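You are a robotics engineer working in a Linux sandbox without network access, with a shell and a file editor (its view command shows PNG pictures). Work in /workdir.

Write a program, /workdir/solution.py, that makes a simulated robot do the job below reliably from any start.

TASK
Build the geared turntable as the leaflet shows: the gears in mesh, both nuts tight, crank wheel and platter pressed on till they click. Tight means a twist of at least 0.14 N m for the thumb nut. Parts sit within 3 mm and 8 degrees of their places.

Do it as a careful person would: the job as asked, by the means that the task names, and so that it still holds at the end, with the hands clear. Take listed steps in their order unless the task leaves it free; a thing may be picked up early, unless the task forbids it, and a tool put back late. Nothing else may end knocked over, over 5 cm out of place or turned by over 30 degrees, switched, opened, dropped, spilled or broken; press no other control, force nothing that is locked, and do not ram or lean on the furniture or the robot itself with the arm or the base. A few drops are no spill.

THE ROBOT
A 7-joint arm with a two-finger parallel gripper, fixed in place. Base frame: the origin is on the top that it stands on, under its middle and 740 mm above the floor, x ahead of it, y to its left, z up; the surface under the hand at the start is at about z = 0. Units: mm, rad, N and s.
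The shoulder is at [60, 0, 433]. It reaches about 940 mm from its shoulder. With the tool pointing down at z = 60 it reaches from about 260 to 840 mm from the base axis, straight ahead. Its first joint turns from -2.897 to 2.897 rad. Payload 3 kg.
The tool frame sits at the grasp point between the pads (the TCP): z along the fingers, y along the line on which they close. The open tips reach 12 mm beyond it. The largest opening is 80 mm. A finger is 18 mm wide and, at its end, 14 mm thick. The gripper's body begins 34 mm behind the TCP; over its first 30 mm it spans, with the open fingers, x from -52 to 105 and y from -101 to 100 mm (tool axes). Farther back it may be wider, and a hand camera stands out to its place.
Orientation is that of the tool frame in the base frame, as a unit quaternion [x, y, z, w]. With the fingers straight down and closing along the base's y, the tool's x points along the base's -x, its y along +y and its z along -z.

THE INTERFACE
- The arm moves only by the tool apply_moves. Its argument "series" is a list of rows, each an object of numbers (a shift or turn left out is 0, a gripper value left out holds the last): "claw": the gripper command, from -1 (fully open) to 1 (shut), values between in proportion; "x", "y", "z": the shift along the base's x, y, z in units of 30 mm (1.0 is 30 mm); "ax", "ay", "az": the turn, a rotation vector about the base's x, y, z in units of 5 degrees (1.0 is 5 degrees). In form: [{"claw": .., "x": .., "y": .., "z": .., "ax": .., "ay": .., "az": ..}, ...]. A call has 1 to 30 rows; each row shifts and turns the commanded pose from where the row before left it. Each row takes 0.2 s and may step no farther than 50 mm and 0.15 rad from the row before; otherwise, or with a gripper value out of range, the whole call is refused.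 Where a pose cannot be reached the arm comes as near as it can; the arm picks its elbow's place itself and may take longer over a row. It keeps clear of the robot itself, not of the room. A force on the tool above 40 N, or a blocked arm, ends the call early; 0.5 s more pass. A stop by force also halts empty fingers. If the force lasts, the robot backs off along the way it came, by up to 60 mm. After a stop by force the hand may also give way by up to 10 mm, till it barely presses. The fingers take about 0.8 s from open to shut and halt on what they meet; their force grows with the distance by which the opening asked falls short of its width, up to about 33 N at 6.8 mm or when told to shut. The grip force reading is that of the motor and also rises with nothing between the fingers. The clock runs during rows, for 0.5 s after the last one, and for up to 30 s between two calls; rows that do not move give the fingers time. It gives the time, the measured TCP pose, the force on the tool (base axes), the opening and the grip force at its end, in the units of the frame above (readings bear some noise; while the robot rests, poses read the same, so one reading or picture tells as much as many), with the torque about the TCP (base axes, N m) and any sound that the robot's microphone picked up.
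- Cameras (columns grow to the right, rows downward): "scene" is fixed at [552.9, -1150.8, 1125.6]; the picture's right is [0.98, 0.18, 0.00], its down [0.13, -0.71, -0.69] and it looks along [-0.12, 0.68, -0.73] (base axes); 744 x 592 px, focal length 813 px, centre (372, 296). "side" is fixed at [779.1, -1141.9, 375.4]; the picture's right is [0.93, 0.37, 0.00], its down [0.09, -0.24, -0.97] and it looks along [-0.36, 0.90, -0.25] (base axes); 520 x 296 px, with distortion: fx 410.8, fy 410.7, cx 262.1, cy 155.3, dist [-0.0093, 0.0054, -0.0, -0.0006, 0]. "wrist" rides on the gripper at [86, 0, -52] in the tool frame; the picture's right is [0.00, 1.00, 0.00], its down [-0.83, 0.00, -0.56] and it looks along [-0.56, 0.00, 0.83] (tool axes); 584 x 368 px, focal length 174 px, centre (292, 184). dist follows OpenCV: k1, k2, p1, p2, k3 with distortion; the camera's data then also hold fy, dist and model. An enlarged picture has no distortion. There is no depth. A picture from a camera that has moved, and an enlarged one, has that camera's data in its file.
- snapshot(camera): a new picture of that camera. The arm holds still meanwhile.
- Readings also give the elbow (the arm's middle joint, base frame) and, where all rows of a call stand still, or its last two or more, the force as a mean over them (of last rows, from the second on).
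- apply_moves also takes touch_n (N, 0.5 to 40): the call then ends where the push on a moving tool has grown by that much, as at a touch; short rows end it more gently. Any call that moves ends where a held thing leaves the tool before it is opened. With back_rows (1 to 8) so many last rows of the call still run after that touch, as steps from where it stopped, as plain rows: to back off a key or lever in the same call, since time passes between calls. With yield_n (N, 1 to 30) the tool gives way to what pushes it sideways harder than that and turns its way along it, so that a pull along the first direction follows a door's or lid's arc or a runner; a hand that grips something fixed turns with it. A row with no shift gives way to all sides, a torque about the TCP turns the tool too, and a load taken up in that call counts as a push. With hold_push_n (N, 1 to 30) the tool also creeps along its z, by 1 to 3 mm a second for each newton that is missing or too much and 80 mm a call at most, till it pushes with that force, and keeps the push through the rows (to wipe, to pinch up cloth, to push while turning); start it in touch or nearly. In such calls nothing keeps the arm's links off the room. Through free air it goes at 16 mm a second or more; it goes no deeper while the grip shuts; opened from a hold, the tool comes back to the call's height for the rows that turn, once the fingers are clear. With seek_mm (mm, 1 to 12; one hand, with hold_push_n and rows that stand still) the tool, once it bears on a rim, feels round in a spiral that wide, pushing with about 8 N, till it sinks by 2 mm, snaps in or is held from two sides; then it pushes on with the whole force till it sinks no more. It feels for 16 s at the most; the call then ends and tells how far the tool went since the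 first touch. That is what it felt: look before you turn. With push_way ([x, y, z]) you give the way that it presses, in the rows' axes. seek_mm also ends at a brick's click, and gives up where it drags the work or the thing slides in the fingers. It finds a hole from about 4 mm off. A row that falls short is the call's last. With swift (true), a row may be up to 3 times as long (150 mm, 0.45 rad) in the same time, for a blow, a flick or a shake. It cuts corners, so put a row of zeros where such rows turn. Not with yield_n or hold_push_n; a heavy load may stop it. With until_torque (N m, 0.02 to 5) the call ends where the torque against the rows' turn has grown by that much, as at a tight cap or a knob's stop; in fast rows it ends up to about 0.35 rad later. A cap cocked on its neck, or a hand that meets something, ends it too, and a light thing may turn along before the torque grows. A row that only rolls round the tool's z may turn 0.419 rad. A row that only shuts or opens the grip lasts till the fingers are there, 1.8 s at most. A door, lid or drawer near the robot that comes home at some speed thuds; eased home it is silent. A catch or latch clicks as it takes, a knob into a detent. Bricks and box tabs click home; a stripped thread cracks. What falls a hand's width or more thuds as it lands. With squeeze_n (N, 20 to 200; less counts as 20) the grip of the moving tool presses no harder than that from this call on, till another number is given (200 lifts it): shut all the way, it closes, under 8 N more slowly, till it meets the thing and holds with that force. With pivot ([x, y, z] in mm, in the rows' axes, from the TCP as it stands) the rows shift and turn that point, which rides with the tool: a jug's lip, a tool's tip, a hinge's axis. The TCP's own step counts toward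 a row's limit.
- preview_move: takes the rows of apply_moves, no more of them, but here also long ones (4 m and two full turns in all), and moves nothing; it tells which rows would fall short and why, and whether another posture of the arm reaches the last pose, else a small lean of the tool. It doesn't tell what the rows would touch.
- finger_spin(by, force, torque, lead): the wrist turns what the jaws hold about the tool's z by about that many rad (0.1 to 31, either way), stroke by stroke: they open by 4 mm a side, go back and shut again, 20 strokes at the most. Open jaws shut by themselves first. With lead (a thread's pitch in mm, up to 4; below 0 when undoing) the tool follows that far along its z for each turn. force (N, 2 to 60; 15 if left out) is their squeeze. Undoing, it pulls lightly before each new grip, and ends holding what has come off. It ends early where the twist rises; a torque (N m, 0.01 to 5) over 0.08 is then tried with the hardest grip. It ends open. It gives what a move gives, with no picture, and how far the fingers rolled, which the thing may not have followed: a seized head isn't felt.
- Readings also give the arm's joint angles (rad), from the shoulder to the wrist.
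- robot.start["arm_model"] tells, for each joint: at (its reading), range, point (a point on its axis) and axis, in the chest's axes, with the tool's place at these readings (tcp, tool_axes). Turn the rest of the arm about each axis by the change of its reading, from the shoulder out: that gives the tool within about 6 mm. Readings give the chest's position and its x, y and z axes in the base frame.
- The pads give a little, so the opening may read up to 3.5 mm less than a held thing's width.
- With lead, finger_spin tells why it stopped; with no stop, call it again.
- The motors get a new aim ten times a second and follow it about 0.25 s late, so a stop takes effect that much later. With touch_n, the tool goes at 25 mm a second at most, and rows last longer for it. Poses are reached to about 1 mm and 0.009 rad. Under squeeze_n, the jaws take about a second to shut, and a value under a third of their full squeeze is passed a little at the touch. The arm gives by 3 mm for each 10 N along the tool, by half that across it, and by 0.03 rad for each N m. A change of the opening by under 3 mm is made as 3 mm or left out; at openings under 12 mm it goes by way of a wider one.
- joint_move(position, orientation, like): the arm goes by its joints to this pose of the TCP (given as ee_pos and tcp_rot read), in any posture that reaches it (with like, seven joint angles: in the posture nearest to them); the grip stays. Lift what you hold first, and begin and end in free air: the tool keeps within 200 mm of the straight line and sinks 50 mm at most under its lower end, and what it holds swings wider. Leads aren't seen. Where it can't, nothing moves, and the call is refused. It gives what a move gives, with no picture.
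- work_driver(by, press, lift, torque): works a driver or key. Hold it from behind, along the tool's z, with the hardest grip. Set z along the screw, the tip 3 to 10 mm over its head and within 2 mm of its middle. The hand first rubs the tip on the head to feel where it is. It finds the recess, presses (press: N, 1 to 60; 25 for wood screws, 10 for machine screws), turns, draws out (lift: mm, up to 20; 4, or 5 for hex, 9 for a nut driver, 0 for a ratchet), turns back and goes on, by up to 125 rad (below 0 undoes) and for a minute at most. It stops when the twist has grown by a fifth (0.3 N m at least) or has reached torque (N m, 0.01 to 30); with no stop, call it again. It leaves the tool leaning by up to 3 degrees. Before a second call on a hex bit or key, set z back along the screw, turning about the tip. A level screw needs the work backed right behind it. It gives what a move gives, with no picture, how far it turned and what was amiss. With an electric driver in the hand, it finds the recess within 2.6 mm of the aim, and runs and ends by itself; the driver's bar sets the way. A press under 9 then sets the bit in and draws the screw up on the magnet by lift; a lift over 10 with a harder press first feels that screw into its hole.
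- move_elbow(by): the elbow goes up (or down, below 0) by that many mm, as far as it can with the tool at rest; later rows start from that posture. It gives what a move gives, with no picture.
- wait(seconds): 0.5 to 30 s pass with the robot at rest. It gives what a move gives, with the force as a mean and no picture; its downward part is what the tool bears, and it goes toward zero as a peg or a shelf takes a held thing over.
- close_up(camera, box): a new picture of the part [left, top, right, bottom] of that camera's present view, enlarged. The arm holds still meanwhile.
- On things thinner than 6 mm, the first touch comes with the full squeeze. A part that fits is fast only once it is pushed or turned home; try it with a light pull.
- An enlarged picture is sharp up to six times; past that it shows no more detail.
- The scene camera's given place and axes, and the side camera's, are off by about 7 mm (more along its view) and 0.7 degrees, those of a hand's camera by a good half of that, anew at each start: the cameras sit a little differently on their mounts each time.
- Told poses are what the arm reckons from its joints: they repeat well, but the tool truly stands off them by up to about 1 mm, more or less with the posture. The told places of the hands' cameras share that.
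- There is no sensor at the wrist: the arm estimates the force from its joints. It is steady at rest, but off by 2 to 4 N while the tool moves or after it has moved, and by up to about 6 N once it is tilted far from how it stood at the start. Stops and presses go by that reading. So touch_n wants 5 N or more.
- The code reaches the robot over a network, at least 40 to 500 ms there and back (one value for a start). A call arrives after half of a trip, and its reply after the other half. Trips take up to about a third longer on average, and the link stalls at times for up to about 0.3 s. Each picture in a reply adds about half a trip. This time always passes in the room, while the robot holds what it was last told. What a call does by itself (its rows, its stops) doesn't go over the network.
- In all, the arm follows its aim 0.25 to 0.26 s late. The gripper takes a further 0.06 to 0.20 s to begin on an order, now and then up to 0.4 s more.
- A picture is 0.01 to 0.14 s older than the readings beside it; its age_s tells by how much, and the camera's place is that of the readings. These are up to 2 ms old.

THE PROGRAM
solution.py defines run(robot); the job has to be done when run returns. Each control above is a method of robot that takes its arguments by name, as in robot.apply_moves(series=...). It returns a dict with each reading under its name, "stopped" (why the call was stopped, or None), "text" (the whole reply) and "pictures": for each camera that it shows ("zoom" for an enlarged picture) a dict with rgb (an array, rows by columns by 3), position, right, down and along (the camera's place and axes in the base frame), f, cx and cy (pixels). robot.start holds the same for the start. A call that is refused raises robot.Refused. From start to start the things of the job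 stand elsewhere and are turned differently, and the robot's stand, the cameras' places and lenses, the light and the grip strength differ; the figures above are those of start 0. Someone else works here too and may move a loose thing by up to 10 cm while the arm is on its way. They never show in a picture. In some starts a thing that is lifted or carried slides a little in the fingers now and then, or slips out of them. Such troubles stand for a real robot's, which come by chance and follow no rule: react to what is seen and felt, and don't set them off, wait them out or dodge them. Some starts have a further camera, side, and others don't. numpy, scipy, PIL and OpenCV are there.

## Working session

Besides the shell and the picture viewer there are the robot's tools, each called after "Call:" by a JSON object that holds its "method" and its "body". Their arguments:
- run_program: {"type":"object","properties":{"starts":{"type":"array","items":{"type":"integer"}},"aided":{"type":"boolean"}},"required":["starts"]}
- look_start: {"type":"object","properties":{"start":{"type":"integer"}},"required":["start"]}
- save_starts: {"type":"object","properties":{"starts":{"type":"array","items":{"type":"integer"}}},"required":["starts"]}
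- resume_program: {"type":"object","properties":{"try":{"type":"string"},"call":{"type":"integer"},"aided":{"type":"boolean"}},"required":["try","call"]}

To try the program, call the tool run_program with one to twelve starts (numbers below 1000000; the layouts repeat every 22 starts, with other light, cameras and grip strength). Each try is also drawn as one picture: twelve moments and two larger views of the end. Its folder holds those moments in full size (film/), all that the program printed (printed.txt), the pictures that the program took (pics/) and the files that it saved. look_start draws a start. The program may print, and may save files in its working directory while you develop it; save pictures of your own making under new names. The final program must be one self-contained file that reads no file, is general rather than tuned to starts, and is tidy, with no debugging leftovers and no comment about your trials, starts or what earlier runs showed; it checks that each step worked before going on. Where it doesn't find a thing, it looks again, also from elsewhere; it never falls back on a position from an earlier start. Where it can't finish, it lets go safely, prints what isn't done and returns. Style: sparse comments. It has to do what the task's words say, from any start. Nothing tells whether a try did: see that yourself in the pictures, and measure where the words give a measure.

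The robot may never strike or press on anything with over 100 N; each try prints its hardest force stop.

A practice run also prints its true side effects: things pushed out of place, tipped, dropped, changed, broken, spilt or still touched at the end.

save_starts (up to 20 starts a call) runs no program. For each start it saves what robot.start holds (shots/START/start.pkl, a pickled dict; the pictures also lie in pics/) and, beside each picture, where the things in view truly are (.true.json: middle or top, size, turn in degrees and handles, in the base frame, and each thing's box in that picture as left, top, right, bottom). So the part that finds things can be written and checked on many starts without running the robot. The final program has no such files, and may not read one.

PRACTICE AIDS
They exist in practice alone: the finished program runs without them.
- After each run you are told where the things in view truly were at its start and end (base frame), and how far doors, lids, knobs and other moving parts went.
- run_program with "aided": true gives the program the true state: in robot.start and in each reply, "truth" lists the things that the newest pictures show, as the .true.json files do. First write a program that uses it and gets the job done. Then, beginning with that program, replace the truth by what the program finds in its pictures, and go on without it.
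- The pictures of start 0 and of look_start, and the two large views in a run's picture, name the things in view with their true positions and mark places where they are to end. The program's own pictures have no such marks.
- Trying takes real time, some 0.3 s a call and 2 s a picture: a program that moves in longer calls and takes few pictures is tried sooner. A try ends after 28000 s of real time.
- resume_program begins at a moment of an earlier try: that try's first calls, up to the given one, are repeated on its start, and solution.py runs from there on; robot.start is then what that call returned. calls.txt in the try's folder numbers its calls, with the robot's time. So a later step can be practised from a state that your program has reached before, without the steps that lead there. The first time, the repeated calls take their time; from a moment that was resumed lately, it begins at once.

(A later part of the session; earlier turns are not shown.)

```bash
cd /workdir && cat src/a_core.py
```

```text
"""Builds the geared turntable in the order of the leaflet. Units: mm, rad, N."""
import contextlib
import itertools
from dataclasses import dataclass

import cv2
import numpy as np
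from scipy.optimize import least_squares
from scipy.spatial.transform import Rotation

PI = np.pi
DEG = PI / 180
UP = np.array([0.0, 0.0, 1.0])
FLIP = np.diag([1.0, -1.0, -1.0])
SHOULDER = np.array([60.0, 0.0, 433.0])
TIP = 12.0
LEAST_STRETCH, MOST_STRETCH = 216.0, 716.0


class Trouble(Exception):
    """A step did not work."""


class Missing(Trouble):
    """A thing was looked for in vain."""


def norm(v, axis=None):
    return np.linalg.norm(v, axis=axis)


def unit(v):
    return np.asarray(v, float) / norm(v)


def wrap(angle, period=2 * PI):
    return (angle + period / 2) % period - period / 2


def turn(vector):
    return Rotation.from_rotvec(vector).as_matrix()


def turn_of(matrix):
    return Rotation.from_matrix(matrix).as_rotvec()


def about_z(angle):
    c, s = np.cos(angle), np.sin(angle)
    return np.array([[c, -s, 0], [s, c, 0], [0, 0, 1.0]])


def level(angle):
    return np.array([np.cos(angle), np.sin(angle), 0.0])


def bearing_of(v):
    return np.arctan2(v[1], v[0])


def at_height(p, z):
    return np.array([p[0], p[1], z], float)


def swing(a, b):
    """The shortest turn from direction a to direction b."""
    axis = np.cross(a, b)
    s = norm(axis)
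    if s < 1e-9:
        return np.zeros(3) if np.dot(a, b) > 0 else PI * unit(np.cross(a, [0.6, 0.8, 0.1]))
    return axis / s * np.arctan2(s, np.dot(a, b))


def azimuth(p):
    return bearing_of(p - SHOULDER)


def tool_axes(heading, lean=0.0):
    """Fingers down, camera side towards heading; a positive lean raises the camera side."""
    return about_z(heading) @ FLIP @ turn([0, lean, 0])


def split(R):
    tilt = swing(-UP, R[:, 2])
    return bearing_of(turn(-tilt) @ R[:, 0]), tilt


def wrist_roll(p, heading):
    """How far the wrist is rolled from where the camera faces the robot."""
    return wrap(heading - azimuth(p) - 225 * DEG) + 45 * DEG


@dataclass
class Pose:
    p: np.ndarray
    R: np.ndarray

    def __call__(self, points):
        return np.asarray(points, float) @ self.R.T + self.p

    def local(self, points):
        return (np.asarray(points, float) - self.p) @ self.R

    def __matmul__(self, other):
        return Pose(self(other.p), self.R @ other.R)

    def inverse(self):
        return Pose(-self.p @ self.R, self.R.T)

    def shifted(self, by):
        return Pose(self.p + by, self.R)

    def raised_to(self, z):
        return Pose(at_height(self.p, z), self.R)

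    @property
    def yaw(self):
        return bearing_of(self.R[:, 0])

    @property
    def tilt(self):
        return np.arccos(np.clip(self.R[2, 2], -1, 1))


def flat_pose(x, y, z, yaw):
    return Pose(np.array([x, y, z], float), about_z(yaw))


def outward(p):
    return level(azimuth(p))


def wrist_centre(pose):
    z = pose.R[:, 2]
    return pose.p - 210 * z - 88 * unit(outward(pose.p) - z * (z @ outward(pose.p)))


def stretch(pose):
    """The distance from the shoulder to the wrist, which the elbow's range bounds."""
    return norm(wrist_centre(pose) - SHOULDER)


def within_reach(pose):
    """The pose, pushed away from the robot as far as the folded elbow needs."""
    while stretch(pose) < LEAST_STRETCH:
        pose = pose.shifted(outward(pose.p) * 0.5)
    return pose


def between(a, b, shares):
    """Tool poses on the way from a to b: round the robot, and rolled the way that the wrist allows."""
    (h0, t0), (h1, t1) = split(a.R), split(b.R)
    sweep = wrap(azimuth(b.p) - azimuth(a.p))
    roll = wrap(h1 - h0)
    if abs(roll) > 25 * DEG or abs(sweep) > 10 * DEG:
        roll = sweep + wrist_roll(b.p, h1) - wrist_roll(a.p, h0)
    end, t1 = SHOULDER + about_z(-sweep) @ (b.p - SHOULDER), about_z(-sweep) @ t1
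    return [within_reach(Pose(SHOULDER + about_z(s * sweep) @ (a.p + s * (end - a.p) - SHOULDER),
                              turn(about_z(s * sweep) @ (t0 + s * (t1 - t0))) @ tool_axes(h0 + s * roll)))
            for s in shares]


class Arm:
    """Keeps track of the commanded and the measured pose."""

    def __init__(self, robot):
        self.robot = robot
        self.heard = ""
        self.read(robot.start)
        self.aim = self.pose

    def read(self, reply):
        self.reply = reply
        self.pose = Pose(np.array(reply["ee_pos"], float), Rotation.from_quat(reply["tcp_rot"]).as_matrix())
        self.force = np.array(reply.get("mean force", reply["wrist_force"]), float)
        self.width = reply["gripper_width"]
        self.stopped = reply["stopped"]
        self.heard += str(reply.get("heard", ""))

    def call(self, name, **options):
        try:
            self.read(getattr(self.robot, name)(**options))
        except self.robot.Refused as refusal:
            raise Trouble(f"{name} was refused ({refusal})") from refusal
        return self.reply

    def rows(self, poses):
        """The rows through these poses, rounded as the controller rounds them, and where they end."""
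        rows, at = [], self.aim
        for pose in poses:
            shift, twist = (pose.p - at.p).round(1), turn_of(pose.R @ at.R.T).round(3)
            rows.append(dict(zip(("x", "y", "z", "ax", "ay", "az"), np.r_[shift / 30, twist / (5 * DEG)].tolist())))
            at = Pose(at.p + shift, turn(twist) @ at.R)
        return rows, at

    def follow(self, poses, rest=0, **options):
        """Runs through the poses, one a row. Returns False where the arm was stopped on the way."""
        poses = list(poses) + [poses[-1]] * rest
        for k in range(0, len(poses), 30):
            start, chunk = self.aim, poses[k:k + 30]
            rows, end = self.rows(chunk)
            self.call("apply_moves", series=rows, **options)
            self.aim = end
            if self.stopped or "hold_push_n" in options or "yield_n" in options:
                self.aim = self.pose
            if self.stopped and "on the row's line" in self.stopped and norm(chunk[-1].p - start.p) > 1e-6:
                way = unit(chunk[-1].p - start.p)
                self.aim = Pose(start.p + way * ((self.pose.p - start.p) @ way), start.R)
            if self.stopped:
                return False
        return True

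    def line(self, goal, speed=170.0, rest=0, **options):
        way = between(self.aim, goal, np.linspace(0, 1, 13))
        need = max(max(norm(b.p - a.p) / (0.2 * speed), norm(turn_of(b.R @ a.R.T)) / 0.135) for a, b in zip(way, way[1:]))
        count = max(1, int(np.ceil(12 * need)))
        paces = np.r_[0.4, np.ones(count - 1), 0.6, 0.2] if count > 1 and speed > 30 else np.ones(count)
        return self.follow(between(self.aim, goal, np.cumsum(paces) / paces.sum()), rest, **options)

    def settle(self, goal, within=0.35, tries=4):
        """Closes the loop on the measured pose."""
        for _ in range(tries):
            shift, twist = goal.p - self.pose.p, turn_of(goal.R @ self.pose.R.T)
            if norm(shift[:2]) < within and abs(shift[2]) < 2 * within and norm(twist) < 0.006:
                break
            if norm(shift) > 12 or norm(twist) > 0.12:
                raise Trouble("the arm does not get to its aim")
            gain = 1.0 if norm(shift) > 1.5 else 0.6
            self.follow([Pose(self.aim.p + gain * shift, turn(twist * 0.7) @ self.aim.R)], rest=2)
        self.aim = goal

    def roll(self, by, rate=0.4):
        count = int(np.ceil(abs(by) / rate))
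        return not count or self.follow([Pose(self.aim.p, self.aim.R @ about_z(by * k / count)) for k in range(1, count + 1)])

    def unwind(self):
        """Rolls the wrist away from the ends of its range."""
        roll, (low, high) = self.reply["joint angles"][6], self.robot.start["arm_model"]["range"][6]
        self.roll(np.clip(roll, low + 0.7, high - 0.7) - roll, 0.14)

    def open_to(self, width, squeeze=200):
        """A stop by force halts the fingers, so they are told again."""
        for _ in range(2):
            self.call("apply_moves", series=[{"claw": float(np.clip(1 - width / 40, -1, 1))}], squeeze_n=squeeze)
            if not self.stopped:
                return
            self.aim = self.pose

    def reaches(self, goals):
        poses = [pose for a, b in zip([self.aim] + goals, goals) for pose in between(a, b, np.arange(1, 6) / 5)]
        try:
            return "every row is in reach" in self.robot.preview_move(series=self.rows(poses)[0])["text"]
        except self.robot.Refused:
            return False
```

```bash
cd /workdir && cat src/e_plan.py && cat src/f_bench.py | sed -n 1,200p
```

```text
# ---------------------------------------------------------------- keeping clear

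def slab(xs, ys, zs, pad=0.0):
    return np.array([(x, y, z, pad) for x in xs for y in ys for z in zs], float)


BODY = np.vstack([slab(np.linspace(-19, 19, 5), np.linspace(-94, 94, 21), [-34]),
                  slab([-21, 0, 21], np.linspace(-101, 101, 21), [-46]),
                  slab([-26, 0, 26], [-102, -50, 50, 102], [-70, -100, -130]),
                  slab([-52, -42, -30], [-16, 0, 16], [-44, -60, -80]),
                  slab([96], [-13, 0, 13], [-50]), slab([75, 109], [-13, 13], [-63, -72]),
                  slab([50], [0], [-84], 8), slab([0], [0], [-130], 46), slab([0], [0], [-175, -215], 62)])


def finger_points(width):
    rows = []
    for z in (12, 6, 0, -6, -14, -23):
        across = width / 2 + np.array([0, 7, 14.5]) + max(0, -0.7 * (z + 6))
        rows.append(slab([-9, 0, 9], np.r_[across, -across], [z]))
    return np.vstack(rows)


def arm_points(pose):
    """The gripper's body, the wrist and the forearm as points with a padding each."""
    wrist = wrist_centre(pose)
    forearm = wrist + np.array([0, 70, 140, 210])[:, None] * unit(SHOULDER + 120 * UP - wrist)
    return np.vstack([np.c_[pose(BODY[:, :3]), BODY[:, 3]], np.c_[forearm, np.full(4, 65)]])


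class Room:
    """What is known to stand on the table."""

    def __init__(self):
        self.base = self.leaflet = self.fallen = None
        self.loose, self.built, self.rest, self.level = [], [], [], 0.0

    def move_base(self, pose):
        for thing in self.built:
            thing.pose = pose @ self.base.pose.inverse() @ thing.pose
        self.base = Thing(BASE, pose)

    def things(self, *but):
        return [t for t in [self.base, self.fallen] + self.rest + self.built + self.loose if t and t not in but]

    def distance(self, points, but=()):
        nearest = np.max([outside_robot(points), LEDGE[0] - points[:, 2], points[:, 2] - LEDGE[1]], 0)
        if self.leaflet:
            x, y, z = self.leaflet.local(points).T
            board = np.max([abs(x) - BOARD_HALF, z * BOARD_RISE[1] - y * BOARD_RISE[2], y - 195, z - 265], 0)
            nearest = np.minimum(nearest, board - 6)
        for thing in self.things(*but):
            close = norm(points - thing.middle, axis=1) < thing.kind.radius + thing.kind.height + 90
            nearest[close] = np.minimum(nearest[close], thing.distance(points[close]))
        return nearest

    def in_bounds(self, point):
        x, y, _ = self.base.pose.local(point)
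        return abs(x) < 560 and abs(y) < 320 and norm(point[:2]) > 190 and self.distance(point[None], self.things())[0] > 3

    def floor(self, points):
        """The height of the table or the plate under each point."""
        x, y, _ = self.base.pose.local(points).T
        return self.level + PLATE_TOP * ((abs(x) < 113) & (abs(y) < 41))

    def clearance(self, poses, width, target=None, held=None):
        """The least gap on the way; the fingers and what they hold may be close to the target."""
        arm = np.vstack([arm_points(pose) for pose in poses])
        ends = finger_points(width)[:, :3]
        if held:
            ends = np.vstack([ends, held.pose(held.kind.hull)])
        gaps = np.minimum(self.distance(arm[:, :3]), arm[:, 2]) - arm[:, 3] - 2
        return min(gaps.min(), self.distance(np.vstack([pose(ends) for pose in poses]), [target]).min())


REST_BAR = Kind("bar of the rest", "neutral", [(x, 6, 0, REST_TOP) for x in steps(20, 5)], np.zeros((0, 6)), [], PI, [])
REST_LINK = Kind("link of the rest", "neutral", [(x, 7, 0, 4) for x in steps(50, 10)], np.zeros((0, 6)), [], PI, [])
STANDOFF = 78.0


def rest_under(bridge):
    foot = bridge.pose.shifted(-REST_TOP * UP)
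    return [Thing(REST_LINK, foot)] + [Thing(REST_BAR, foot @ flat_pose(x, 0, 0, PI / 2)) for x in (-60, 60)]


def backed(pose, by):
    return within_reach(pose.shifted(-by * pose.R[:, 2]))


def rolls_well(pose):
    return -103 * DEG < wrist_roll(pose.p, split(pose.R)[0]) < 193 * DEG


@dataclass
class Grasp:
    pose: Pose
    grip: Grip
    opening: float
    plain: bool

    @property
    def way(self):
        return between(backed(self.pose, STANDOFF), self.pose, [0, 0.3, 0.5, 0.65, 0.8, 0.9, 1])


def grasp_on(thing, grip, heading, lean=0.0, slide=0.0, shift=0.0):
    """The lowest corner of the fingers goes where the tips belong; slide is along the pads, shift across them."""
    R = tool_axes(heading, lean)
    corner = -np.clip(lean / (20 * DEG), -1, 1) * (5 if grip.z < 15 else 2)
    height = max(thing.pose.p[2] + grip.z - TIP, 1.3) + (9 - abs(corner)) * abs(np.sin(lean))
    anchor = at_height(thing.pose.p + slide * level(heading) + shift * R[:, 1], height)
    plain = lean == 0 and grip.cost == 0 and (abs(slide) + abs(shift) < 4 or thing.kind is BRIDGE)
    return Grasp(Pose(anchor - R @ [corner, 0, TIP], R), grip, min(80.0, grip.width + 13 + 2 * abs(shift)), plain)


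def graded_grasp(room, thing, grasp):
    """The grasp with a cost for tight gaps and a long reach, or None where it can't be made."""
    reach = stretch(grasp.pose)
    if LEAST_STRETCH + 1 < reach < MOST_STRETCH and rolls_well(grasp.pose) and room.clearance([grasp.pose], grasp.opening, thing) > 0:
        way, held = grasp.way, Thing(thing.kind, grasp.pose.inverse() @ thing.pose)
        gap = min(room.clearance(way, grasp.opening, thing), room.clearance(way[:-3], grasp.grip.width, thing, held))
        bent = norm(way[0].p - grasp.pose([0, 0, -STANDOFF]))
        if gap > 0:
            return 5 * (not grasp.plain) + max(0, reach - 708) / 2 + bent / 8 + 0.2 * max(0, 9 - gap) ** 2, grasp


def cheapest_first(options, graded):
    """Each option begins with its least cost, and is worked out only once that can still win."""
    ranked = []
    for cost, *option in sorted(options, key=lambda entry: entry[0]):
        while ranked and (ranked[0][0] <= cost or len(ranked) > 200):
            yield ranked.pop(0)[1]
        result = graded(*option)
        if result:
            ranked = sorted(ranked + [(cost + result[0], result[1])], key=lambda entry: entry[0])
    yield from (grasp for _, grasp in ranked)


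def grasps(room, thing, now):
    """Grasps on a standing part that keep clear of everything, the plainest first."""
    roll_now, options = wrist_roll(now.p, split(now.R)[0]), []
    for grip in thing.kind.grips:
        first = thing.pose.yaw + grip.turn if grip.period else split(now.R)[0]
        for heading in first + np.arange(0, 2 * PI - 0.01, grip.period or 7.5 * DEG):
            roll = abs(wrist_roll(thing.pose.p, heading) - roll_now)
            options += [(grip.cost + roll + abs(lean) / (4 * DEG) + (abs(slide) + abs(shift)) / 2, grip, heading, lean, slide, shift)
                        for lean, slide, shift in itertools.product(steps(55, 5) * DEG, grip.slides, grip.shifts)]
    return cheapest_first(options, lambda *option: graded_grasp(room, thing, grasp_on(thing, *option)))


# ---------------------------------------------------------------- finding and fetching

GOOD_FIT, SURE_FIT = 0.5, 0.62
SURVEY_HEIGHT = 310.0
STANDING = [3, 3, 1.5, 0, 0, 0.1]


class Bench:
    """Moves about over the table, finds the parts and picks them up."""

    def __init__(self, robot):
        self.robot, self.arm, self.room = robot, Arm(robot), Room()
        self.eyes = Eyes(robot, self.arm)
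        self.held = self.grasp = self.target = self.workplace = None
        self.searched = []

    def move(self, goal, **options):
        if not self.arm.line(goal, **options):
            raise Trouble(f"the arm was stopped ({self.arm.stopped})")

    def holding(self):
        return self.held is not None and self.arm.width > self.grasp.grip.width - 6

    def travel(self, goal):
        """Goes to a pose above the things by the lowest way that keeps clear."""
        arm, room, start = self.arm, self.room, self.arm.aim

        def gap(poses):
            return room.clearance(poses, arm.width, held=self.held)

        hang = TIP if not self.held else max(TIP, (start.p - (start @ self.held.pose)(self.held.kind.hull))[:, 2].max())
        enough, best = min(10, gap([start, goal]) - 1), (0, None)
        short = norm(goal.p - start.p) < 30 and norm(turn_of(goal.R @ start.R.T)) < 0.3
        for z, detour in itertools.product((0, 76 + hang, 105 + hang, 200, SURVEY_HEIGHT), (False, True)):
            if (z == 0 and not short) or (detour and not room.base):
                continue
            way = [within_reach(pose.raised_to(max(z, pose.p[2]))) for pose in (start, goal)] + [goal]
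            if detour:
                aside = [within_reach(pose.shifted(room.base.pose.R @ [0, -80, 0])) for pose in way[:2]]
                way[1:1] = aside
            way = [b for a, b in zip([start] + way, way) if norm(a.p - b.p) + norm(a.R - b.R) > 0.01] or [goal]
            least = gap([pose for a, b in zip([start] + way, way) for pose in between(a, b, np.linspace(0, 1, 14))])
            if least > best[0] and (short or arm.reaches(way)):
                best = (least, way)
                if least >= enough:
                    break
        if best[1] is None:
            raise Trouble("there is no clear way")
        for pose in best[1]:
            self.move(pose, rest=2 * (pose is best[1][-1]))

    def right_elbow(self):
        """Brings the elbow back over the line from the shoulder to the hand."""
        side = np.cross(UP, outward(self.arm.pose.p)) @ (np.array(self.arm.reply["elbow"]) - SHOULDER)
        if abs(side) > 70:
            self.arm.call("move_elbow", by=100)

    def overlook(self, place):
        """Goes to where the hand camera has that place in view from high up."""
        radius = norm((place - SHOULDER)[:2]) + 20
        own = np.clip(radius, 400, 600)
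        lean = np.clip(18 - (radius - own) / 6, 0, 25) * DEG
        self.travel(Pose(at_height(SHOULDER + own * outward(place), SURVEY_HEIGHT), tool_axes(azimuth(place) + PI, lean)))
        self.right_elbow()

    def home_heading(self):
        base = self.room.base.pose
        return min((base.yaw, base.yaw + PI), key=lambda h: abs(wrist_roll(base.p, h) - 25 * DEG))

    def locate_base(self):
        """Finds the base in a fixed camera or by a sweep of the hand camera, then looks at it from above."""
        if self.room.base:
            guesses = [self.room.base.pose @ flat_pose(x, y, 0, 0) for x, y in ((0, 0), (0, -110), (110, -110), (-110, -110))]
        else:
            self.move(self.arm.pose.raised_to(max(self.arm.pose.p[2], SURVEY_HEIGHT)))
            guesses = [find_base(view) for view in self.eyes.fixed.values()]
        sweep = [SHOULDER + 500 * level(a * DEG) for a in (0, 35, -35, 70, -70)]
        for place in [guess.p for guess in guesses if guess] + sweep:
            self.overlook(place)
            base = find_base(self.eyes.look(box_around(place, 170, 0, 60))) or find_base(self.eyes.look())
            if base:
                self.room.move_base(base.raised_to(self.room.level))
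                return
        raise Trouble("the base is not to be seen")

    def calibrate(self):
        base, home, views = self.room.base.pose, self.home_heading(), []
        for roll, z, lean, back in ((0, 170, 0, 20), (-70, 110, 0, 20), (70, 110, 0, 20), (140, 120, 0, 20),
                                    (0, 115, 20, 40), (0, 110, 0, 110), (0, 110, 0, -50)):
            heading = home + roll * DEG * (1 if wrist_roll(base.p, home) < 45 * DEG else -1)
            pose = Pose(at_height(base.p - back * level(heading), z), tool_axes(heading, lean * DEG))
            if rolls_well(pose):
                self.travel(pose)
                for x in (-55, 55):
                    views.append(self.eyes.look(base([(x + a, y, h) for a in (-48, 48) for y, h in ((-45, 10), (3, 64))])))
        self.eyes.mount, base = calibrate(views, base)
        self.room.move_base(base)
        self.room.level = base.p[2]

    def measure_site(self):
        self.room.base = self.room.leaflet = None
        self.locate_base()
        base, views = self.room.base.pose, []
        for x in (-260, 260, 0):
            self.overlook(base([x, 0, 0]))
            views.append(self.eyes.look())
        self.room.leaflet = find_leaflet(views, base)
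        self.calibrate()

    def survey(self):
        for left in (2, 1, 0):
            try:
                self.measure_site()
                break
            except Trouble:
                if not left:
                    raise
        for x in (0, -260, 260):
            self.overlook(self.room.base.pose([x, -20, 0]))
            self.scan()

    def in_play(self, thing):
        """Whether a part can stand on the table at that place."""
        room = self.room
        return room.in_bounds(thing.middle) and room.distance(thing.middle[None], room.loose + room.rest)[0] > 3

    def note(self, thing):
        """Enters a part in the room, in place of whatever was thought to be there."""
        room = self.room
        room.loose = [t for t in room.loose if t.distance(thing.middle) > 3 and thing.distance(t.middle) > 3] + [thing]
        if thing.kind is BRIDGE and thing.pose.p[2] > REST_TOP / 2 and not room.rest:
            room.rest = rest_under(thing)

    def identify(self, guesses):
        """Enlarges a patch and fits the parts that it may be."""
        first = guesses[0]
        view = self.eyes.look(max(guesses, key=lambda t: t.kind.radius).surround(12))
        nearer = [t for t in sightings(view) if norm(t.middle - first.middle) < 12 + 0.3 * first.kind.radius]
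        kinds = {(t.kind, round(t.pose.p[2])): t for t in (nearer or guesses)[::-1]}
        fits = [(match_standing(view, Thing(t.kind, t.pose.shifted(self.room.level * UP))), t.merit) for t in kinds.values()]
        best, _ = max(fits, key=lambda fit: fit[0].merit + 0.2 * fit[1])
        if best.merit > GOOD_FIT:
            self.note(best)

    def scan(self, points=None):
        """Brings what is known of the loose parts up to date with what the hand camera sees."""
        view, room = self.eyes.look(points), self.room
        bare = np.minimum(colours(view)["wood"], 1 - spots(view))
        for thing in list(room.loose):
            core = thing.middle + 0.5 * (thing.pose(thing.kind.hull) - thing.middle)
            if in_sight(view, core).all() and sample(bare, view.project(core)).mean() > 0.75:
                room.loose.remove(thing)

        def is_at(thing, sighting):
            apart = norm(view.project(thing.middle) - view.project(sighting.middle)) / view.scale(thing.middle)
            return thing.kind.colour == sighting.kind.colour and apart < 5 + 0.05 * thing.kind.radius

        seen = [t for t in sightings(view) if self.in_play(t)]
        while seen:
            same = [t for t in seen if norm(t.middle - seen[0].middle) < 8 + 0.3 * seen[0].kind.radius]
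            seen = [t for t in seen if t not in same]
            inside = any(k.kind.radius > 1.5 * same[0].kind.radius and k.distance(same[0].middle) < 10 for k in room.loose)
            if not inside and not any(is_at(k, t) for k in room.loose for t in same):
                self.identify(same)

    def count(self, kind):
        return sum(t.kind is kind for t in self.room.loose)

    def examine(self, kind, place):
        """Fits a part in any attitude to what lies at that place, as seen from three sides."""
        views, size = [], kind.radius + kind.height / 2
        for roll in (0, 70, -70, 140, 35):
            heading = azimuth(place) + PI + roll * DEG
            pose = Pose(at_height(place + (24 - size / 3) * level(heading), 110 + (size + place[2]) / 2), tool_axes(heading))
            with contextlib.suppress(Trouble):
                self.travel(within_reach(pose))
                views.append(self.eyes.look(box_around(place, size + 35, place[2] - 15, place[2] + 20)))
            if len(views) == 3:
                break
        return match_fallen(views, self.room, kind, place) if len(views) > 1 else None

    def fallen_in_view(self, kind, around):
        """A part of that kind that the hand camera sees out of place; no spot is examined for ever."""
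        self.room.fallen = None
        found = [entry for points in (box_around(around, 150, 0, 40), None) for entry in strays(self.eyes.look(points), self.room, kind)]
        places = [place for _, place in sorted(found, key=lambda entry: entry[0] + norm((entry[1] - around)[:2]) / 150)]
        fresh = (place for place in places if sum(norm((place - other)[:2]) < 12 for other in self.searched) < 3)
        for place in itertools.islice(fresh, 4):
            self.searched.append(place)
            thing = self.examine(kind, place)
            if thing and (thing.pose.tilt > 20 * DEG or norm((thing.pose.p - self.workplace)[:2]) > 5):
                return thing
            self.searched += [place] * 2

    def push_free(self, thing, shove):
        arm = self.arm
        arm.line(arm.aim.shifted(shove.shift), speed=25, rest=1, touch_n=12)
        place = thing.middle + arm.pose.p - shove.pose.p
```

```bash
cd /workdir && cat src/f_bench.py | sed -n 200,400p; grep -n "c101[0-7] " runs/040_start45/printed.txt | cut -c1-700
```

```text
        place = thing.middle + arm.pose.p - shove.pose.p
        self.move(arm.aim.shifted(-3 * unit(shove.shift)), speed=20)
        self.move(backed(arm.aim, STANDOFF), speed=60)
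        self.grasp = self.room.fallen = None
        arm.open_to(80)
        return place

    def take_up(self, thing, grasp):
        self.grip(grasp, thing.kind)
        self.held, self.room.fallen = held_by(grasp.pose, thing), None
        self.move(self.arm.aim.shifted(4 * UP), speed=20)
        self.move(grasp.way[0], speed=60, rest=1)
        return self.set_aside()

    def rescue(self, kind, around):
        """Rests a fallen part as upright as the hand can, till it stands; one that is hemmed in is pushed free first."""
        room, known = self.room, self.count(kind)
        for _ in range(6):
            thing = self.fallen_in_view(kind, around)
            if not thing:
                return
            room.fallen = thing
            grasp = self.first_in_reach(itertools.chain(itertools.islice(fallen_grasps(room, thing), 25), shoves(room, thing)), kind)
            self.close_in(grasp)
            around = self.push_free(thing, grasp) if isinstance(grasp, Shove) else self.take_up(thing, grasp)
            self.overlook(around)
            self.scan()
            if self.count(kind) > known:
                return

    def find(self, kind):
        """A loose part of that kind; where none is known, the table is searched."""
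        base = self.room.base.pose
        places = [base([x, y, 0]) for y in (-20, -200, 160) for x in (0, -300, 300)]
        while not self.count(kind):
            if not places:
                raise Missing(f"no {kind.name} is to be seen")
            place = places.pop(0)
            self.overlook(place)
            self.scan()
            if not self.count(kind):
                self.rescue(kind, place)
        return min((t for t in self.room.loose if t.kind is kind), key=lambda t: abs(norm((t.pose.p - SHOULDER)[:2]) - 500))

    def can_take(self, grasp):
        way = grasp.way
        return self.arm.reaches([within_reach(way[0].raised_to(max(way[0].p[2], self.arm.aim.p[2]))), way[0], way[3], way[-1]])

    def first_in_reach(self, choice, kind):
        for grasp in filter(self.can_take, itertools.islice(choice, 40)):
            return grasp
        raise Trouble(f"the {kind.name} can't be reached")

    def line_up(self, kind):
        """Brings the open hand over a part of that kind, as seen from there."""
        room = self.room
        for _ in range(6):
            thing = self.target = self.find(kind)
            grasp = self.first_in_reach(grasps(room, thing, self.arm.aim), kind)
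            self.travel(grasp.way[0])
            self.arm.open_to(80)
            self.scan(box_around(thing.pose.p, 130, 0, 30))
            view = self.eyes.look(thing.surround(9))
            fit = match_standing(view, thing)
            room.loose = [t for t in room.loose if t is not thing]
            if fit.merit > GOOD_FIT:
                self.note(fit)
                twist = about_z(wrap(fit.pose.yaw - thing.pose.yaw, grasp.grip.period) if grasp.grip.period else 0)
                grasp.pose = Pose(fit.pose.p + twist @ (grasp.pose.p - thing.pose.p), twist @ grasp.pose.R)
                if room.clearance(grasp.way, grasp.opening, fit) > 0 and self.can_take(grasp):
                    return fit, grasp, view
        raise Trouble(f"the {kind.name} does not stay in view")

    def close_in(self, grasp):
        arm, way = self.arm, grasp.way
        self.travel(way[0])
        arm.open_to(grasp.opening)
        self.grasp = grasp
        self.move(way[1], rest=1)
        arm.settle(way[1], 0.8)
        if not arm.follow(between(way[1], way[3], np.arange(1, 7) / 6) + between(way[3], way[-1], np.arange(1, 11) / 10), 2, touch_n=10):
            raise Trouble("the fingers met something")
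        arm.settle(grasp.pose, 0.6)

    def grip(self, grasp, kind):
        self.arm.open_to(0)
        if not -5 < self.arm.width - grasp.grip.width < 2:
            raise Trouble(f"the {kind.name} is not in the fingers")

    def pick(self, kind):
        arm = self.arm
        thing, grasp, above = self.line_up(kind)
        self.close_in(grasp)
        beside = self.eyes.look(thing.surround(5))
        freedom = np.multiply(STANDING, [1, 1, 1, 1, 1, kind.period > 0])
        fit = refine([above, beside], thing, freedom, reaches=(2, 1.2, 0.7, 0.4))
        if refine([beside], fit, freedom / 20).merit < 0.4:
            if grasp.plain:
                raise Trouble(f"the {kind.name} is no longer there")
            fit = thing
        self.room.loose.remove(thing)
        self.grip(grasp, kind)
        local, way = arm.pose.inverse() @ fit.pose, grasp.way
        self.held = Thing(kind, local.shifted([0, -local.p[1], 0]))
        self.held = self.seen_in_hand([0.7, 0.7, 0.05, 0.003, 0.003, 0.05])
        if kind is BRIDGE and fit.pose.p[2] > REST_TOP / 2:
            # Closing fingers may draw the rest along with the bridge.
            self.room.rest += rest_under(Thing(kind, arm.pose @ self.held.pose))
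        arm.follow(between(arm.aim, way[3], [0.1, 0.3, 0.6, 1]) + way[2::-1], 2)
        self.check_hold()

    def seen_in_hand(self, freedom, search=False):
        tool, kind = self.arm.pose, self.held.kind
        guess = Thing(kind, tool @ self.held.pose)
        freedom = np.multiply(freedom, [1, 1, 1, 1, 1, kind.period > 0])
        view = self.eyes.look(guess.surround(8))
        fit = refine([view], guess, freedom, tool.R, reaches=(1.5, 0.8, 0.4))
        if search and fit.merit < self.held.merit - 0.12:
            slid = match(view, guess, grid_of(steps(6, 0.6), [0], np.arange(-7, 13, 0.6)),
                         grid_of([0], steps(15 * DEG, 3 * DEG), [0]), freedom, tool.R)
            fit = slid if slid.merit > fit.merit + 0.08 else fit
        return Thing(kind, tool.inverse() @ fit.pose, fit.merit)

    def check_hold(self):
        """Follows a slide in the fingers; one view can't tell small shifts along its line of sight."""
        now = self.seen_in_hand([1.5, 0.7, 1.5, 0.02, 0.05, 0.05], search=True) if self.holding() else None
        if not now or now.merit < 0.45:
            raise Trouble("the part is not where it was gripped")
        slide, sight_line = now.middle - self.held.middle, unit(now.middle - self.eyes.mount.p)
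        doubt = np.clip(slide[0] / sight_line[0], -1.3, 1.3) * sight_line
        if norm(slide - doubt) > 0.7 or norm(turn_of(now.pose.R @ self.held.pose.R.T)) > 2 * DEG:
            self.held = Thing(now.kind, now.pose.shifted(-doubt), now.merit)
        if norm(slide - doubt) > 3:
            self.grasp.plain = False

    def tool_for(self, place, heading, yaw=None, period=None):
        """The tool pose, near that heading, that stands the held part upright at place."""
        R = tool_axes(heading)
        R = turn(swing(R @ self.held.pose.R[:, 2], UP)) @ R
        if yaw is not None:
            R = about_z(wrap(yaw - bearing_of(R @ self.held.pose.R[:, 0]), period)) @ R
        return Pose(place - R @ self.held.pose.p, R)

    def settings(self):
        """Ways to rest the held part on a roomy spot: upright, or else where the next go can lean far enough."""
        arm, room, held, opening = self.arm, self.room, self.held, self.grasp.opening

        def clear(way, **options):
            return LEAST_STRETCH < stretch(way[-1]) < MOST_STRETCH and rolls_well(way[-1]) and room.clearance(way, opening, **options) > 1.5

        def graded(place, R, height):
            down = Grasp(Pose(place - at_height(R @ held.pose.p, -height), R), self.grasp.grip, opening, False)
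            if clear([down.pose], held=held) and clear(down.way, held=held):
                rested = down.pose @ held.pose
                fall = bearing_of(rested.R[:, 2])
                again = Pose(place + held.kind.height / 2 * level(fall) + 13 * UP, tool_axes(fall, -22 * DEG))
                return 60 * (rested.tilt > 12 * DEG and not clear([again])), down

        places = room.base.pose(grid_of(steps(300, 20), np.arange(-200, 61, 20), [0]))
        gaps = room.distance(places + 5 * UP) - min(held.kind.radius, 40)
        radii = norm((places - SHOULDER)[:, :2], axis=1)
        costs = norm(places - arm.aim.p, axis=1) / 10 + np.maximum(0, 65 - gaps) + np.maximum(0, abs(radii - 520) - 130)
        heading = split(arm.aim.R)[0] - azimuth(arm.aim.p)
        options = [(4 * unsteady + costs[k] + abs(roll), places[k], about_z(heading + azimuth(places[k]) + roll) @ R, height)
                   for unsteady, R, height in rests(held, opening) for k in np.argsort(costs)[:60] for roll in np.arange(-3, 5) * PI / 4]
        return cheapest_first(options, graded)

    def set_aside(self):
        """Rests the held part on a free spot where it can be taken from straight above, and tells where."""
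        arm, held = self.arm, self.held
        down = self.first_in_reach(self.settings(), held.kind)
        self.travel(down.way[0])
        self.move(down.pose.shifted(14 * UP), speed=80, rest=1)
        arm.settle(down.pose.shifted(5 * UP), 0.8)
        arm.line(down.pose.shifted(-2 * UP), speed=5, rest=1, touch_n=7)
        rested = down.pose @ held.pose
        if rested.tilt < 3 * DEG:
            self.note(Thing(held.kind, flat_pose(*rested.p[:2], self.room.level, rested.yaw), 1.0))
        self.held = self.grasp = None
        arm.open_to(down.opening)
        arm.follow(down.way[-2::-1], 1)
        return rested.p

    def fetch(self, kind):
        """Ends with such a part held squarely, by way of a free spot where it lay awkwardly."""
        self.pick(kind)
        for _ in range(3):
            if self.grasp.plain:
                return
            self.set_aside()
            self.pick(kind)
        raise Trouble(f"the {kind.name} can't be taken squarely")
```

```bash
cd /workdir && grep -E " c(99[0-9]|100[0-9]|101[0-7]) " runs/040_start45/printed.txt | cut -c1-600; cat dev/trace.py | head -70
```

```text
import traceback,time,sys
def trace(cls,name,fmt):
    f=getattr(cls,name)
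    def g(self,*a,**k):
        r=f(self,*a,**k)
        try: t=fmt(self,r,*a,**k)
        except Exception as e: t='FMT '+repr(e)
        if t: LOG(t)
        return r
    setattr(cls,name,g)
LOGS=[];B=[None];TRUTH=[None];NC=[0]
class Proxy:
    def __init__(s,r): s.r=r; s.start=r.start; s.Refused=r.Refused
    def __getattr__(s,n):
        def g(**k):
            NC[0]+=1; x=getattr(s.r,n)(**k)
            if x.get('pictures'): TRUTH[0]=x.get('truth')
            if n=='preview_move' and 'every row is in reach' not in x['text']: LOG('    preview '+x['text'][:170].replace('\n',' ')+f" q{np.round(B[0].arm.reply['joint angles'],2)}")
            return x
        return g
def LOG(t): LOGS.append(f"[{B[0].arm.reply['time']:.0f} c{NC[0]} v{len(SAVED)}] {t}")
def pv(P): return f'{P.p.round(1)} t{np.degrees(np.arcsin(P.R[:2,2])).round(1)} y{P.yaw/DEG:.1f}'
def tru(t):
    if not TRUTH[0]: return ''
    c=[e for e in TRUTH[0] if t.kind.name in e['name'] and not(t.kind is BRIDGE and 'pillar' in e['name'])]
    if not c: return ' T none'
    e=min(c,key=lambda e:norm(e['centre']-t.middle))
    return f" Terr{(t.middle-e['centre']).round(1)} y{e['yaw']:.0f} t{e['tilt']}"
KEYS={'stops so far','stopped','text','time','ee_pos','tcp_rot','wrist_force','mean force','torque','gripper_width','grasp_force','joint angles','elbow','pictures','truth','chest position','chest axes',"joints allow a turn about the tool's z of"}
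def on_call(s,r,name,**k):
    x={a:b for a,b in r.items() if a not in KEYS and not a.startswith('stopped')}
    st=r['stopped'] and r['stopped'].replace('the force on the tool changed by as much as was asked','touch').replace('stopped in ','').split('; the commanded')[0][:150]
    if st or x or name!='apply_moves': return f"   {sys._getframe(3).f_code.co_name}/{sys._getframe(4).f_code.co_name} {name if name!='apply_moves' else ''} {st} {x or ''} p{s.pose.p} F{s.force.round()} w{s.width}"
trace(Arm,'call',on_call)
def on_look(s,v,*a):
    b=B[0];keep(sys._getframe(2).f_code.co_name,v,held=b.held and (b.held.kind.name,b.held.pose.p,b.held.pose.R),truth=TRUTH[0],base=b.room.base and (b.room.base.pose.p,b.room.base.pose.R),built=[(t.kind.name,t.pose.p,t.pose.R) for t in b.room.built],call=NC[0],loose=[(t.kind.name,t.pose.p,t.pose.R) for t in b.room.loose])
trace(Eyes,'look',on_look)
def ti(s,*a):
    Exception.__init__(s,*a); LOG('TROUBLE '+str(a[0])[:200]+' @'+'<'.join(f.name for f in traceback.extract_stack()[::-1][1:12] if f.name not in('g','run','<module>','_run_code','_run_module_as_main')))
Trouble.__init__=ti
trace(Bench,'calibrate',lambda s,r:f'CAL {(WRIST_MOUNT.inverse()@s.eyes.mount).p} {turn_of((WRIST_MOUNT.inverse()@s.eyes.mount).R)*1e3} base {pv(s.room.base.pose)}')
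trace(Bench,'survey',lambda s,r:f'SURVEY leaflet {s.room.leaflet and s.room.leaflet.p.round()} n={len(s.room.loose)} '+' '.join(f'{t.kind.name[:3]}{t.kind.name.split()[-1][:2]}:{t.merit:.2f}' for t in s.room.loose))
trace(Bench,'line_up',lambda s,r,k:f'LINEUP {k.name} {pv(r[0].pose)} m{r[0].merit:.2f} lean{norm(split(r[1].pose.R)[1])/DEG:.0f} plain{r[1].plain}'+tru(r[0]))
trace(Bench,'seen_in_hand',lambda s,r,*a,**k:f'  hand {pv(r.pose)} m{r.merit:.2f} was {s.held.pose.p.round(1)} w{s.arm.width}'+tru(Thing(r.kind,s.arm.pose@r.pose)))
trace(Bench,'set_aside',lambda s,r:f'ASIDE {r.round()}')
trace(Builder,'recover',lambda s,r,*a:f'RECOVERED')
trace(Bench,'examine',lambda s,r,k,p:f'EXAMINE {k.name} at {p.round()} -> '+(f'{r.middle.round(1)} ax{r.pose.R[:,2].round(2)} m{r.merit:.2f}'+tru(r) if r else 'None'))
trace(Bench,'first_in_reach',lambda s,r,c,k:f'  grasp {r.pose.p.round()} z{r.pose.R[:,2].round(2)} open{r.opening:.0f}' if not r.plain else None)
def fb(s,r,spread):
    c=s.room.base.pose.inverse()@r.pose; return f'  base{spread} {c.p[:2].round(2)} {c.yaw/DEG:.2f} m{r.merit:.2f}'
trace(Builder,'fit_base',fb)
trace(Builder,'lower',lambda s,r,z,**k:f'  lower {z}: {s.above(z):.1f} F{s.push():.0f}')
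trace(Builder,'seek',lambda s,r,w:f'  SEEK foot{s.above(0):.1f} F{s.push():.0f}')
trace(Builder,'press',lambda s,r,z,f,*a:f'  press {z:.1f}: {s.above(z):.1f} F{s.push():.0f}/{f:.0f}')
trace(Builder,'stroke',lambda s,r,a,*x,**k:f"  STROKE {a} z{s.arm.pose.p[2]} F{s.arm.force.round()} q7 {s.arm.reply['joint angles'][6]}")
trace(Builder,'turn_in',lambda s,r,a:f'  TURNIN foot{s.above(0):.1f}')
trace(Builder,'twist',lambda s,r:f'  TWIST {r:.3f}')
trace(Builder,'inspect',lambda s,r,st:f'INSPECT {st.kind.name} '+(f'{(s.room.base.pose.local(r.pose.p)-[st.x,0,st.z]).round(2)} y{r.pose.yaw/DEG:.1f} m{r.merit:.2f}'+tru(r) if r else 'None'))
def dump(b):
    open('log.txt','w').write('\n'.join(LOGS)+'\n')
    r=b.room
    pickle.dump(dict(views=SAVED,base=r.base and (r.base.pose.p,r.base.pose.R),mount=(b.eyes.mount.p,b.eyes.mount.R),leaflet=r.leaflet and (r.leaflet.p,r.leaflet.R),
        loose=[(t.kind.name,t.pose.p,t.pose.R) for t in r.loose],built=[(t.kind.name,t.pose.p,t.pose.R) for t in r.built]),open('data.pkl','wb'))
```

```bash
cd /workdir && ls runs/040_start45 && grep -E " c(99[0-9]|100[0-9]|101[0-7]) " runs/040_start45/log.txt | cut -c1-420; sed -n 1010,1018p runs/040_start45/calls.txt | cut -c1-300
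```

```text
calls.txt
data.pkl
film
film.png
log.txt
pics
printed.txt
solution.py
[1199 c995 v348]   hand [ 0.5 -0.  28.9] t[ 0.1 -0.1] y68.6 m0.84 was [ 0.7  0.  28.9] w13.0 Terr[-0.3  1.7 -0.5] y-90 t0
[1202 c997 v349]   hand [ 0.5 -0.1 29. ] t[-0.1 -0.1] y68.6 m0.86 was [ 0.5 -0.  28.9] w13.0 Terr[ 0.5  1.3 -0.7] y-90 t0
[1205 c1000 v350]   hand [ 0.6  0.1 28.9] t[-0.1 -0.2] y68.6 m0.79 was [ 0.5 -0.  28.9] w13.0 Terr[ 0.3  0.9 -0. ] y-22 t0
[1205 c1001 v351]   base0 [-0.31  0.07] 0.03 m0.40
[1211 c1003 v351]   lower 58: 0.2 F1
[1217 c1004 v351]   lower 10: -0.1 F1
[1217 c1004 v351]   press 10.0: -0.1 F1/12
[1225 c1010 v351]    let_go/drive_home move_elbow None {'out of reach, approached as far as the arm can': 'row 1'} p[ 449.  -127.1  111.5] F[ 1. -1. -0.] w80.0
[1226 c1012 v352]   base6 [-0.02 -0.05] -0.04 m0.69
[1226 c1013 v353] INSPECT pillar [ 0.09  0.15 -0.8 ] y-44.0 m0.70 Terr[ 0.8  1.  -0.9] y-22 t0
[1230 c1016 v354]   base6 [-0.08  0.05] -0.04 m0.85
[1230 c1017 v354]     preview would fall short: row 5, 12, 14, 16, 19 (row 5: joint 1, 2 at its end (1 is at the shoulder); short by 25.0 mm and 0.017 rad; another posture of the arm reaches the last  q[-2.66 -1.04  2.2   1.96  1.2   0.85 -0.4 ]
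1010 1224.8 s move_elbow
1011 1226.0 s apply_moves
1012 1226.1 s close_up
1013 1226.7 s close_up
1014 1226.9 s preview_move
1015 1229.5 s apply_moves
1016 1229.6 s close_up
1017 1231.6 s preview_move
1018 1231.7 s preview_move
```

```bash
cd /workdir && grep -E "move_elbow|met something|force" runs/040_start45/log.txt | cut -c1-260 | head -40; echo; grep -E " q\[" runs/040_start45/log.txt | awk '{print $1,$2,$(NF-7),$(NF-6),$(NF-5),$(NF-4),$(NF-3),$(NF-2),$(NF-1),$NF}' | uniq -f3 | head -20; grep -c move_elbow runs/040_*/calls.txt; grep -l joint_move runs/*/calls.txt | head
```

```text
[516 c406 v137] TROUBLE the fingers met something @close_in<rescue<recover<build
[566 c440 v149] TROUBLE the fingers met something @close_in<rescue<recover<build
[639 c511 v189] TROUBLE the fingers met something @close_in<rescue<find<line_up<pick<fetch<build
[1033 c861 v316] TROUBLE the fingers met something @close_in<pick<fetch<build
[1041 c867 v316]    let_go/free_hand move_elbow None {'out of reach, approached as far as the arm can': 'row 1'} p[295.6 141.2 111. ] F[ 1. -0. -1.] w79.5
[1048 c871 v316]    overlook/recover move_elbow None {'out of reach, approached as far as the arm can': 'row 1'} p[404.1 205.8 308.7] F[1. 0. 1.] w79.5
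[1074 c890 v322]    close_in/pick  row 10: the force on the tool passed its limit at 45 N (the readings are from after the stop)  p[251.2 116.9  41.6] F[ 1. -0. -0.] w27.0
[1074 c890 v322] TROUBLE the fingers met something @close_in<pick<fetch<build
[1083 c897 v322]    let_go/free_hand move_elbow None {'out of reach, approached as far as the arm can': 'row 1'} p[292.7 141.2 111.7] F[ 1. -0.  0.] w79.8
[1090 c901 v322]    overlook/recover move_elbow None {'out of reach, approached as far as the arm can': 'row 1'} p[401.8 208.1 309.3] F[ 0. -2.  0.] w79.8
[1174 c967 v338]    let_go/drive_home move_elbow None  p[ 555.1 -229.5  111.2] F[ 1. -1.  1.] w80.0
[1225 c1010 v351]    let_go/drive_home move_elbow None {'out of reach, approached as far as the arm can': 'row 1'} p[ 449.  -127.1  111.5] F[ 1. -1. -0.] w80.0
[1241 c1060 v354]    overlook/recover move_elbow None {'out of reach, approached as far as the arm can': 'row 1'} p[ 598.8 -264.3  309.4] F[ 2.  0. -0.] w80.0
[1258 c1113 v361]    overlook/recover move_elbow None {'out of reach, approached as far as the arm can': 'row 1'} p[ 618.6 -218.6  309.9] F[0. 0. 1.] w80.0
[1333 c1191 v376]    overlook/find move_elbow None {'out of reach, approached as far as the arm can': 'row 1'} p[ 520.1 -214.4  309.9] F[ 1. -1.  0.] w80.0
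[1344 c1238 v380]    overlook/recover move_elbow None {'out of reach, approached as far as the arm can': 'row 1'} p[ 537.7 -222.5  310.1] F[-0.  0.  0.] w80.0
[1360 c1288 v384]    overlook/recover move_elbow None {'out of reach, approached as far as the arm can': 'row 1'} p[ 618.5 -219.9  309.9] F[ 1. -1.  0.] w80.0
[1370 c1298 v389]    overlook/find move_elbow None {'out of reach, approached as far as the arm can': 'row 1'} p[ 519.3 -214.6  309.7] F[ 0. -0.  2.] w80.0
[1381 c1346 v394]    overlook/recover move_elbow None {'out of reach, approached as far as the arm can': 'row 1'} p[ 537.7 -222.7  309.9] F[-1. -0.  0.] w80.0
[1396 c1395 v397]    overlook/recover move_elbow None {'out of reach, approached as far as the arm can': 'row 1'} p[ 618.2 -219.8  310. ] F[-0.  0.  0.] w80.0
[1405 c1404 v401]    overlook/find move_elbow None {'out of reach, approached as far as the arm can': 'row 1'} p[ 519.7 -214.3  310.5] F[1. 1. 1.] w80.0
[1414 c1450 v404]    overlook/recover move_elbow None {'out of reach, approached as far as the arm can': 'row 1'} p[ 538.  -222.4  309.3] F[-0.  1.  0.] w80.0
[1429 c1499 v407]    overlook/recover move_elbow None {'out of reach, approached as far as the arm can': 'row 1'} p[ 619.1 -219.2  310.4] F[ 1. -1. -1.] w80.0
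[1476 c1526 v417]    overlook/find move_elbow None {'out of reach, approached as far as the arm can': 'row 1'} p[ 519.8 -214.4  310.2] F[0. 0. 0.] w80.0
[1486 c1574 v422]    overlook/recover move_elbow None {'out of reach, approached as far as the arm can': 'row 1'} p[ 537.8 -222.3  309.6] F[ 0. -0.  1.] w80.0
[1501 c1623 v425]    overlook/recover move_elbow None {'out of reach, approached as far as the arm can': 'row 1'} p[ 618.6 -219.4  310. ] F[1. 1. 0.] w80.0
[1511 c1634 v431]    overlook/find move_elbow None {'out of reach, approached as far as the arm can': 'row 1'} p[ 520.4 -214.7  309.7] F[-0.  0. -0.] w80.0
[1522 c1682 v436]    overlook/recover move_elbow None {'out of reach, approached as far as the arm can': 'row 1'} p[ 537.9 -222.4  309.6] F[0. 0. 0.] w80.0

[1230 c1017 q[-2.66 -1.04 2.2 1.96 1.2 0.85 -0.4 ]
[1246 c1070 last q[-2.66 -1.05 2.19 1.96 1.21 0.86 -0.41]
[1258 c1119 pose) q[-2.74 -0.42 2.32 1.99 0.39 0.89 -0.25]
[1333 c1196 another q[-2.66 -0.35 2.17 2.08 0.28 1.2 -0.21]
[1349 c1245 last q[-2.65 -1.06 2.19 1.96 1.21 0.86 -0.41]
[1370 c1304 another q[-2.79 -0.3 2.32 2.08 0.22 1.19 -0.17]
[1385 c1352 q[-2.66 -1.05 2.2 1.96 1.21 0.85 -0.4 ]
[1405 c1408 another q[-2.77 -0.3 2.3 2.08 0.22 1.18 -0.17]
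[1419 c1456 last q[-2.66 -1.05 2.19 1.96 1.21 0.86 -0.41]
[1476 c1532 another q[-2.65 -0.34 2.17 2.09 0.28 1.19 -0.21]
[1490 c1580 q[-2.65 -1.06 2.19 1.96 1.21 0.86 -0.4 ]
[1511 c1640 another q[-2.8 -0.3 2.33 2.08 0.22 1.19 -0.17]
[1527 c1690 q[-2.66 -1.05 2.2 1.96 1.2 0.85 -0.4 ]
runs/040_start30/calls.txt:1
runs/040_start40/calls.txt:0
runs/040_start41/calls.txt:0
runs/040_start42/calls.txt:0
runs/040_start43/calls.txt:0
runs/040_start45/calls.txt:22
runs/040_start47/calls.txt:3
runs/040_start48/calls.txt:4
runs/040_start50/calls.txt:4
runs/040_start51/calls.txt:0
runs/040_start53/calls.txt:1
runs/040_start55/calls.txt:0
runs/005_start9/calls.txt
runs/006_start9/calls.txt
runs/007_start9/calls.txt
runs/008_start9/calls.txt
```

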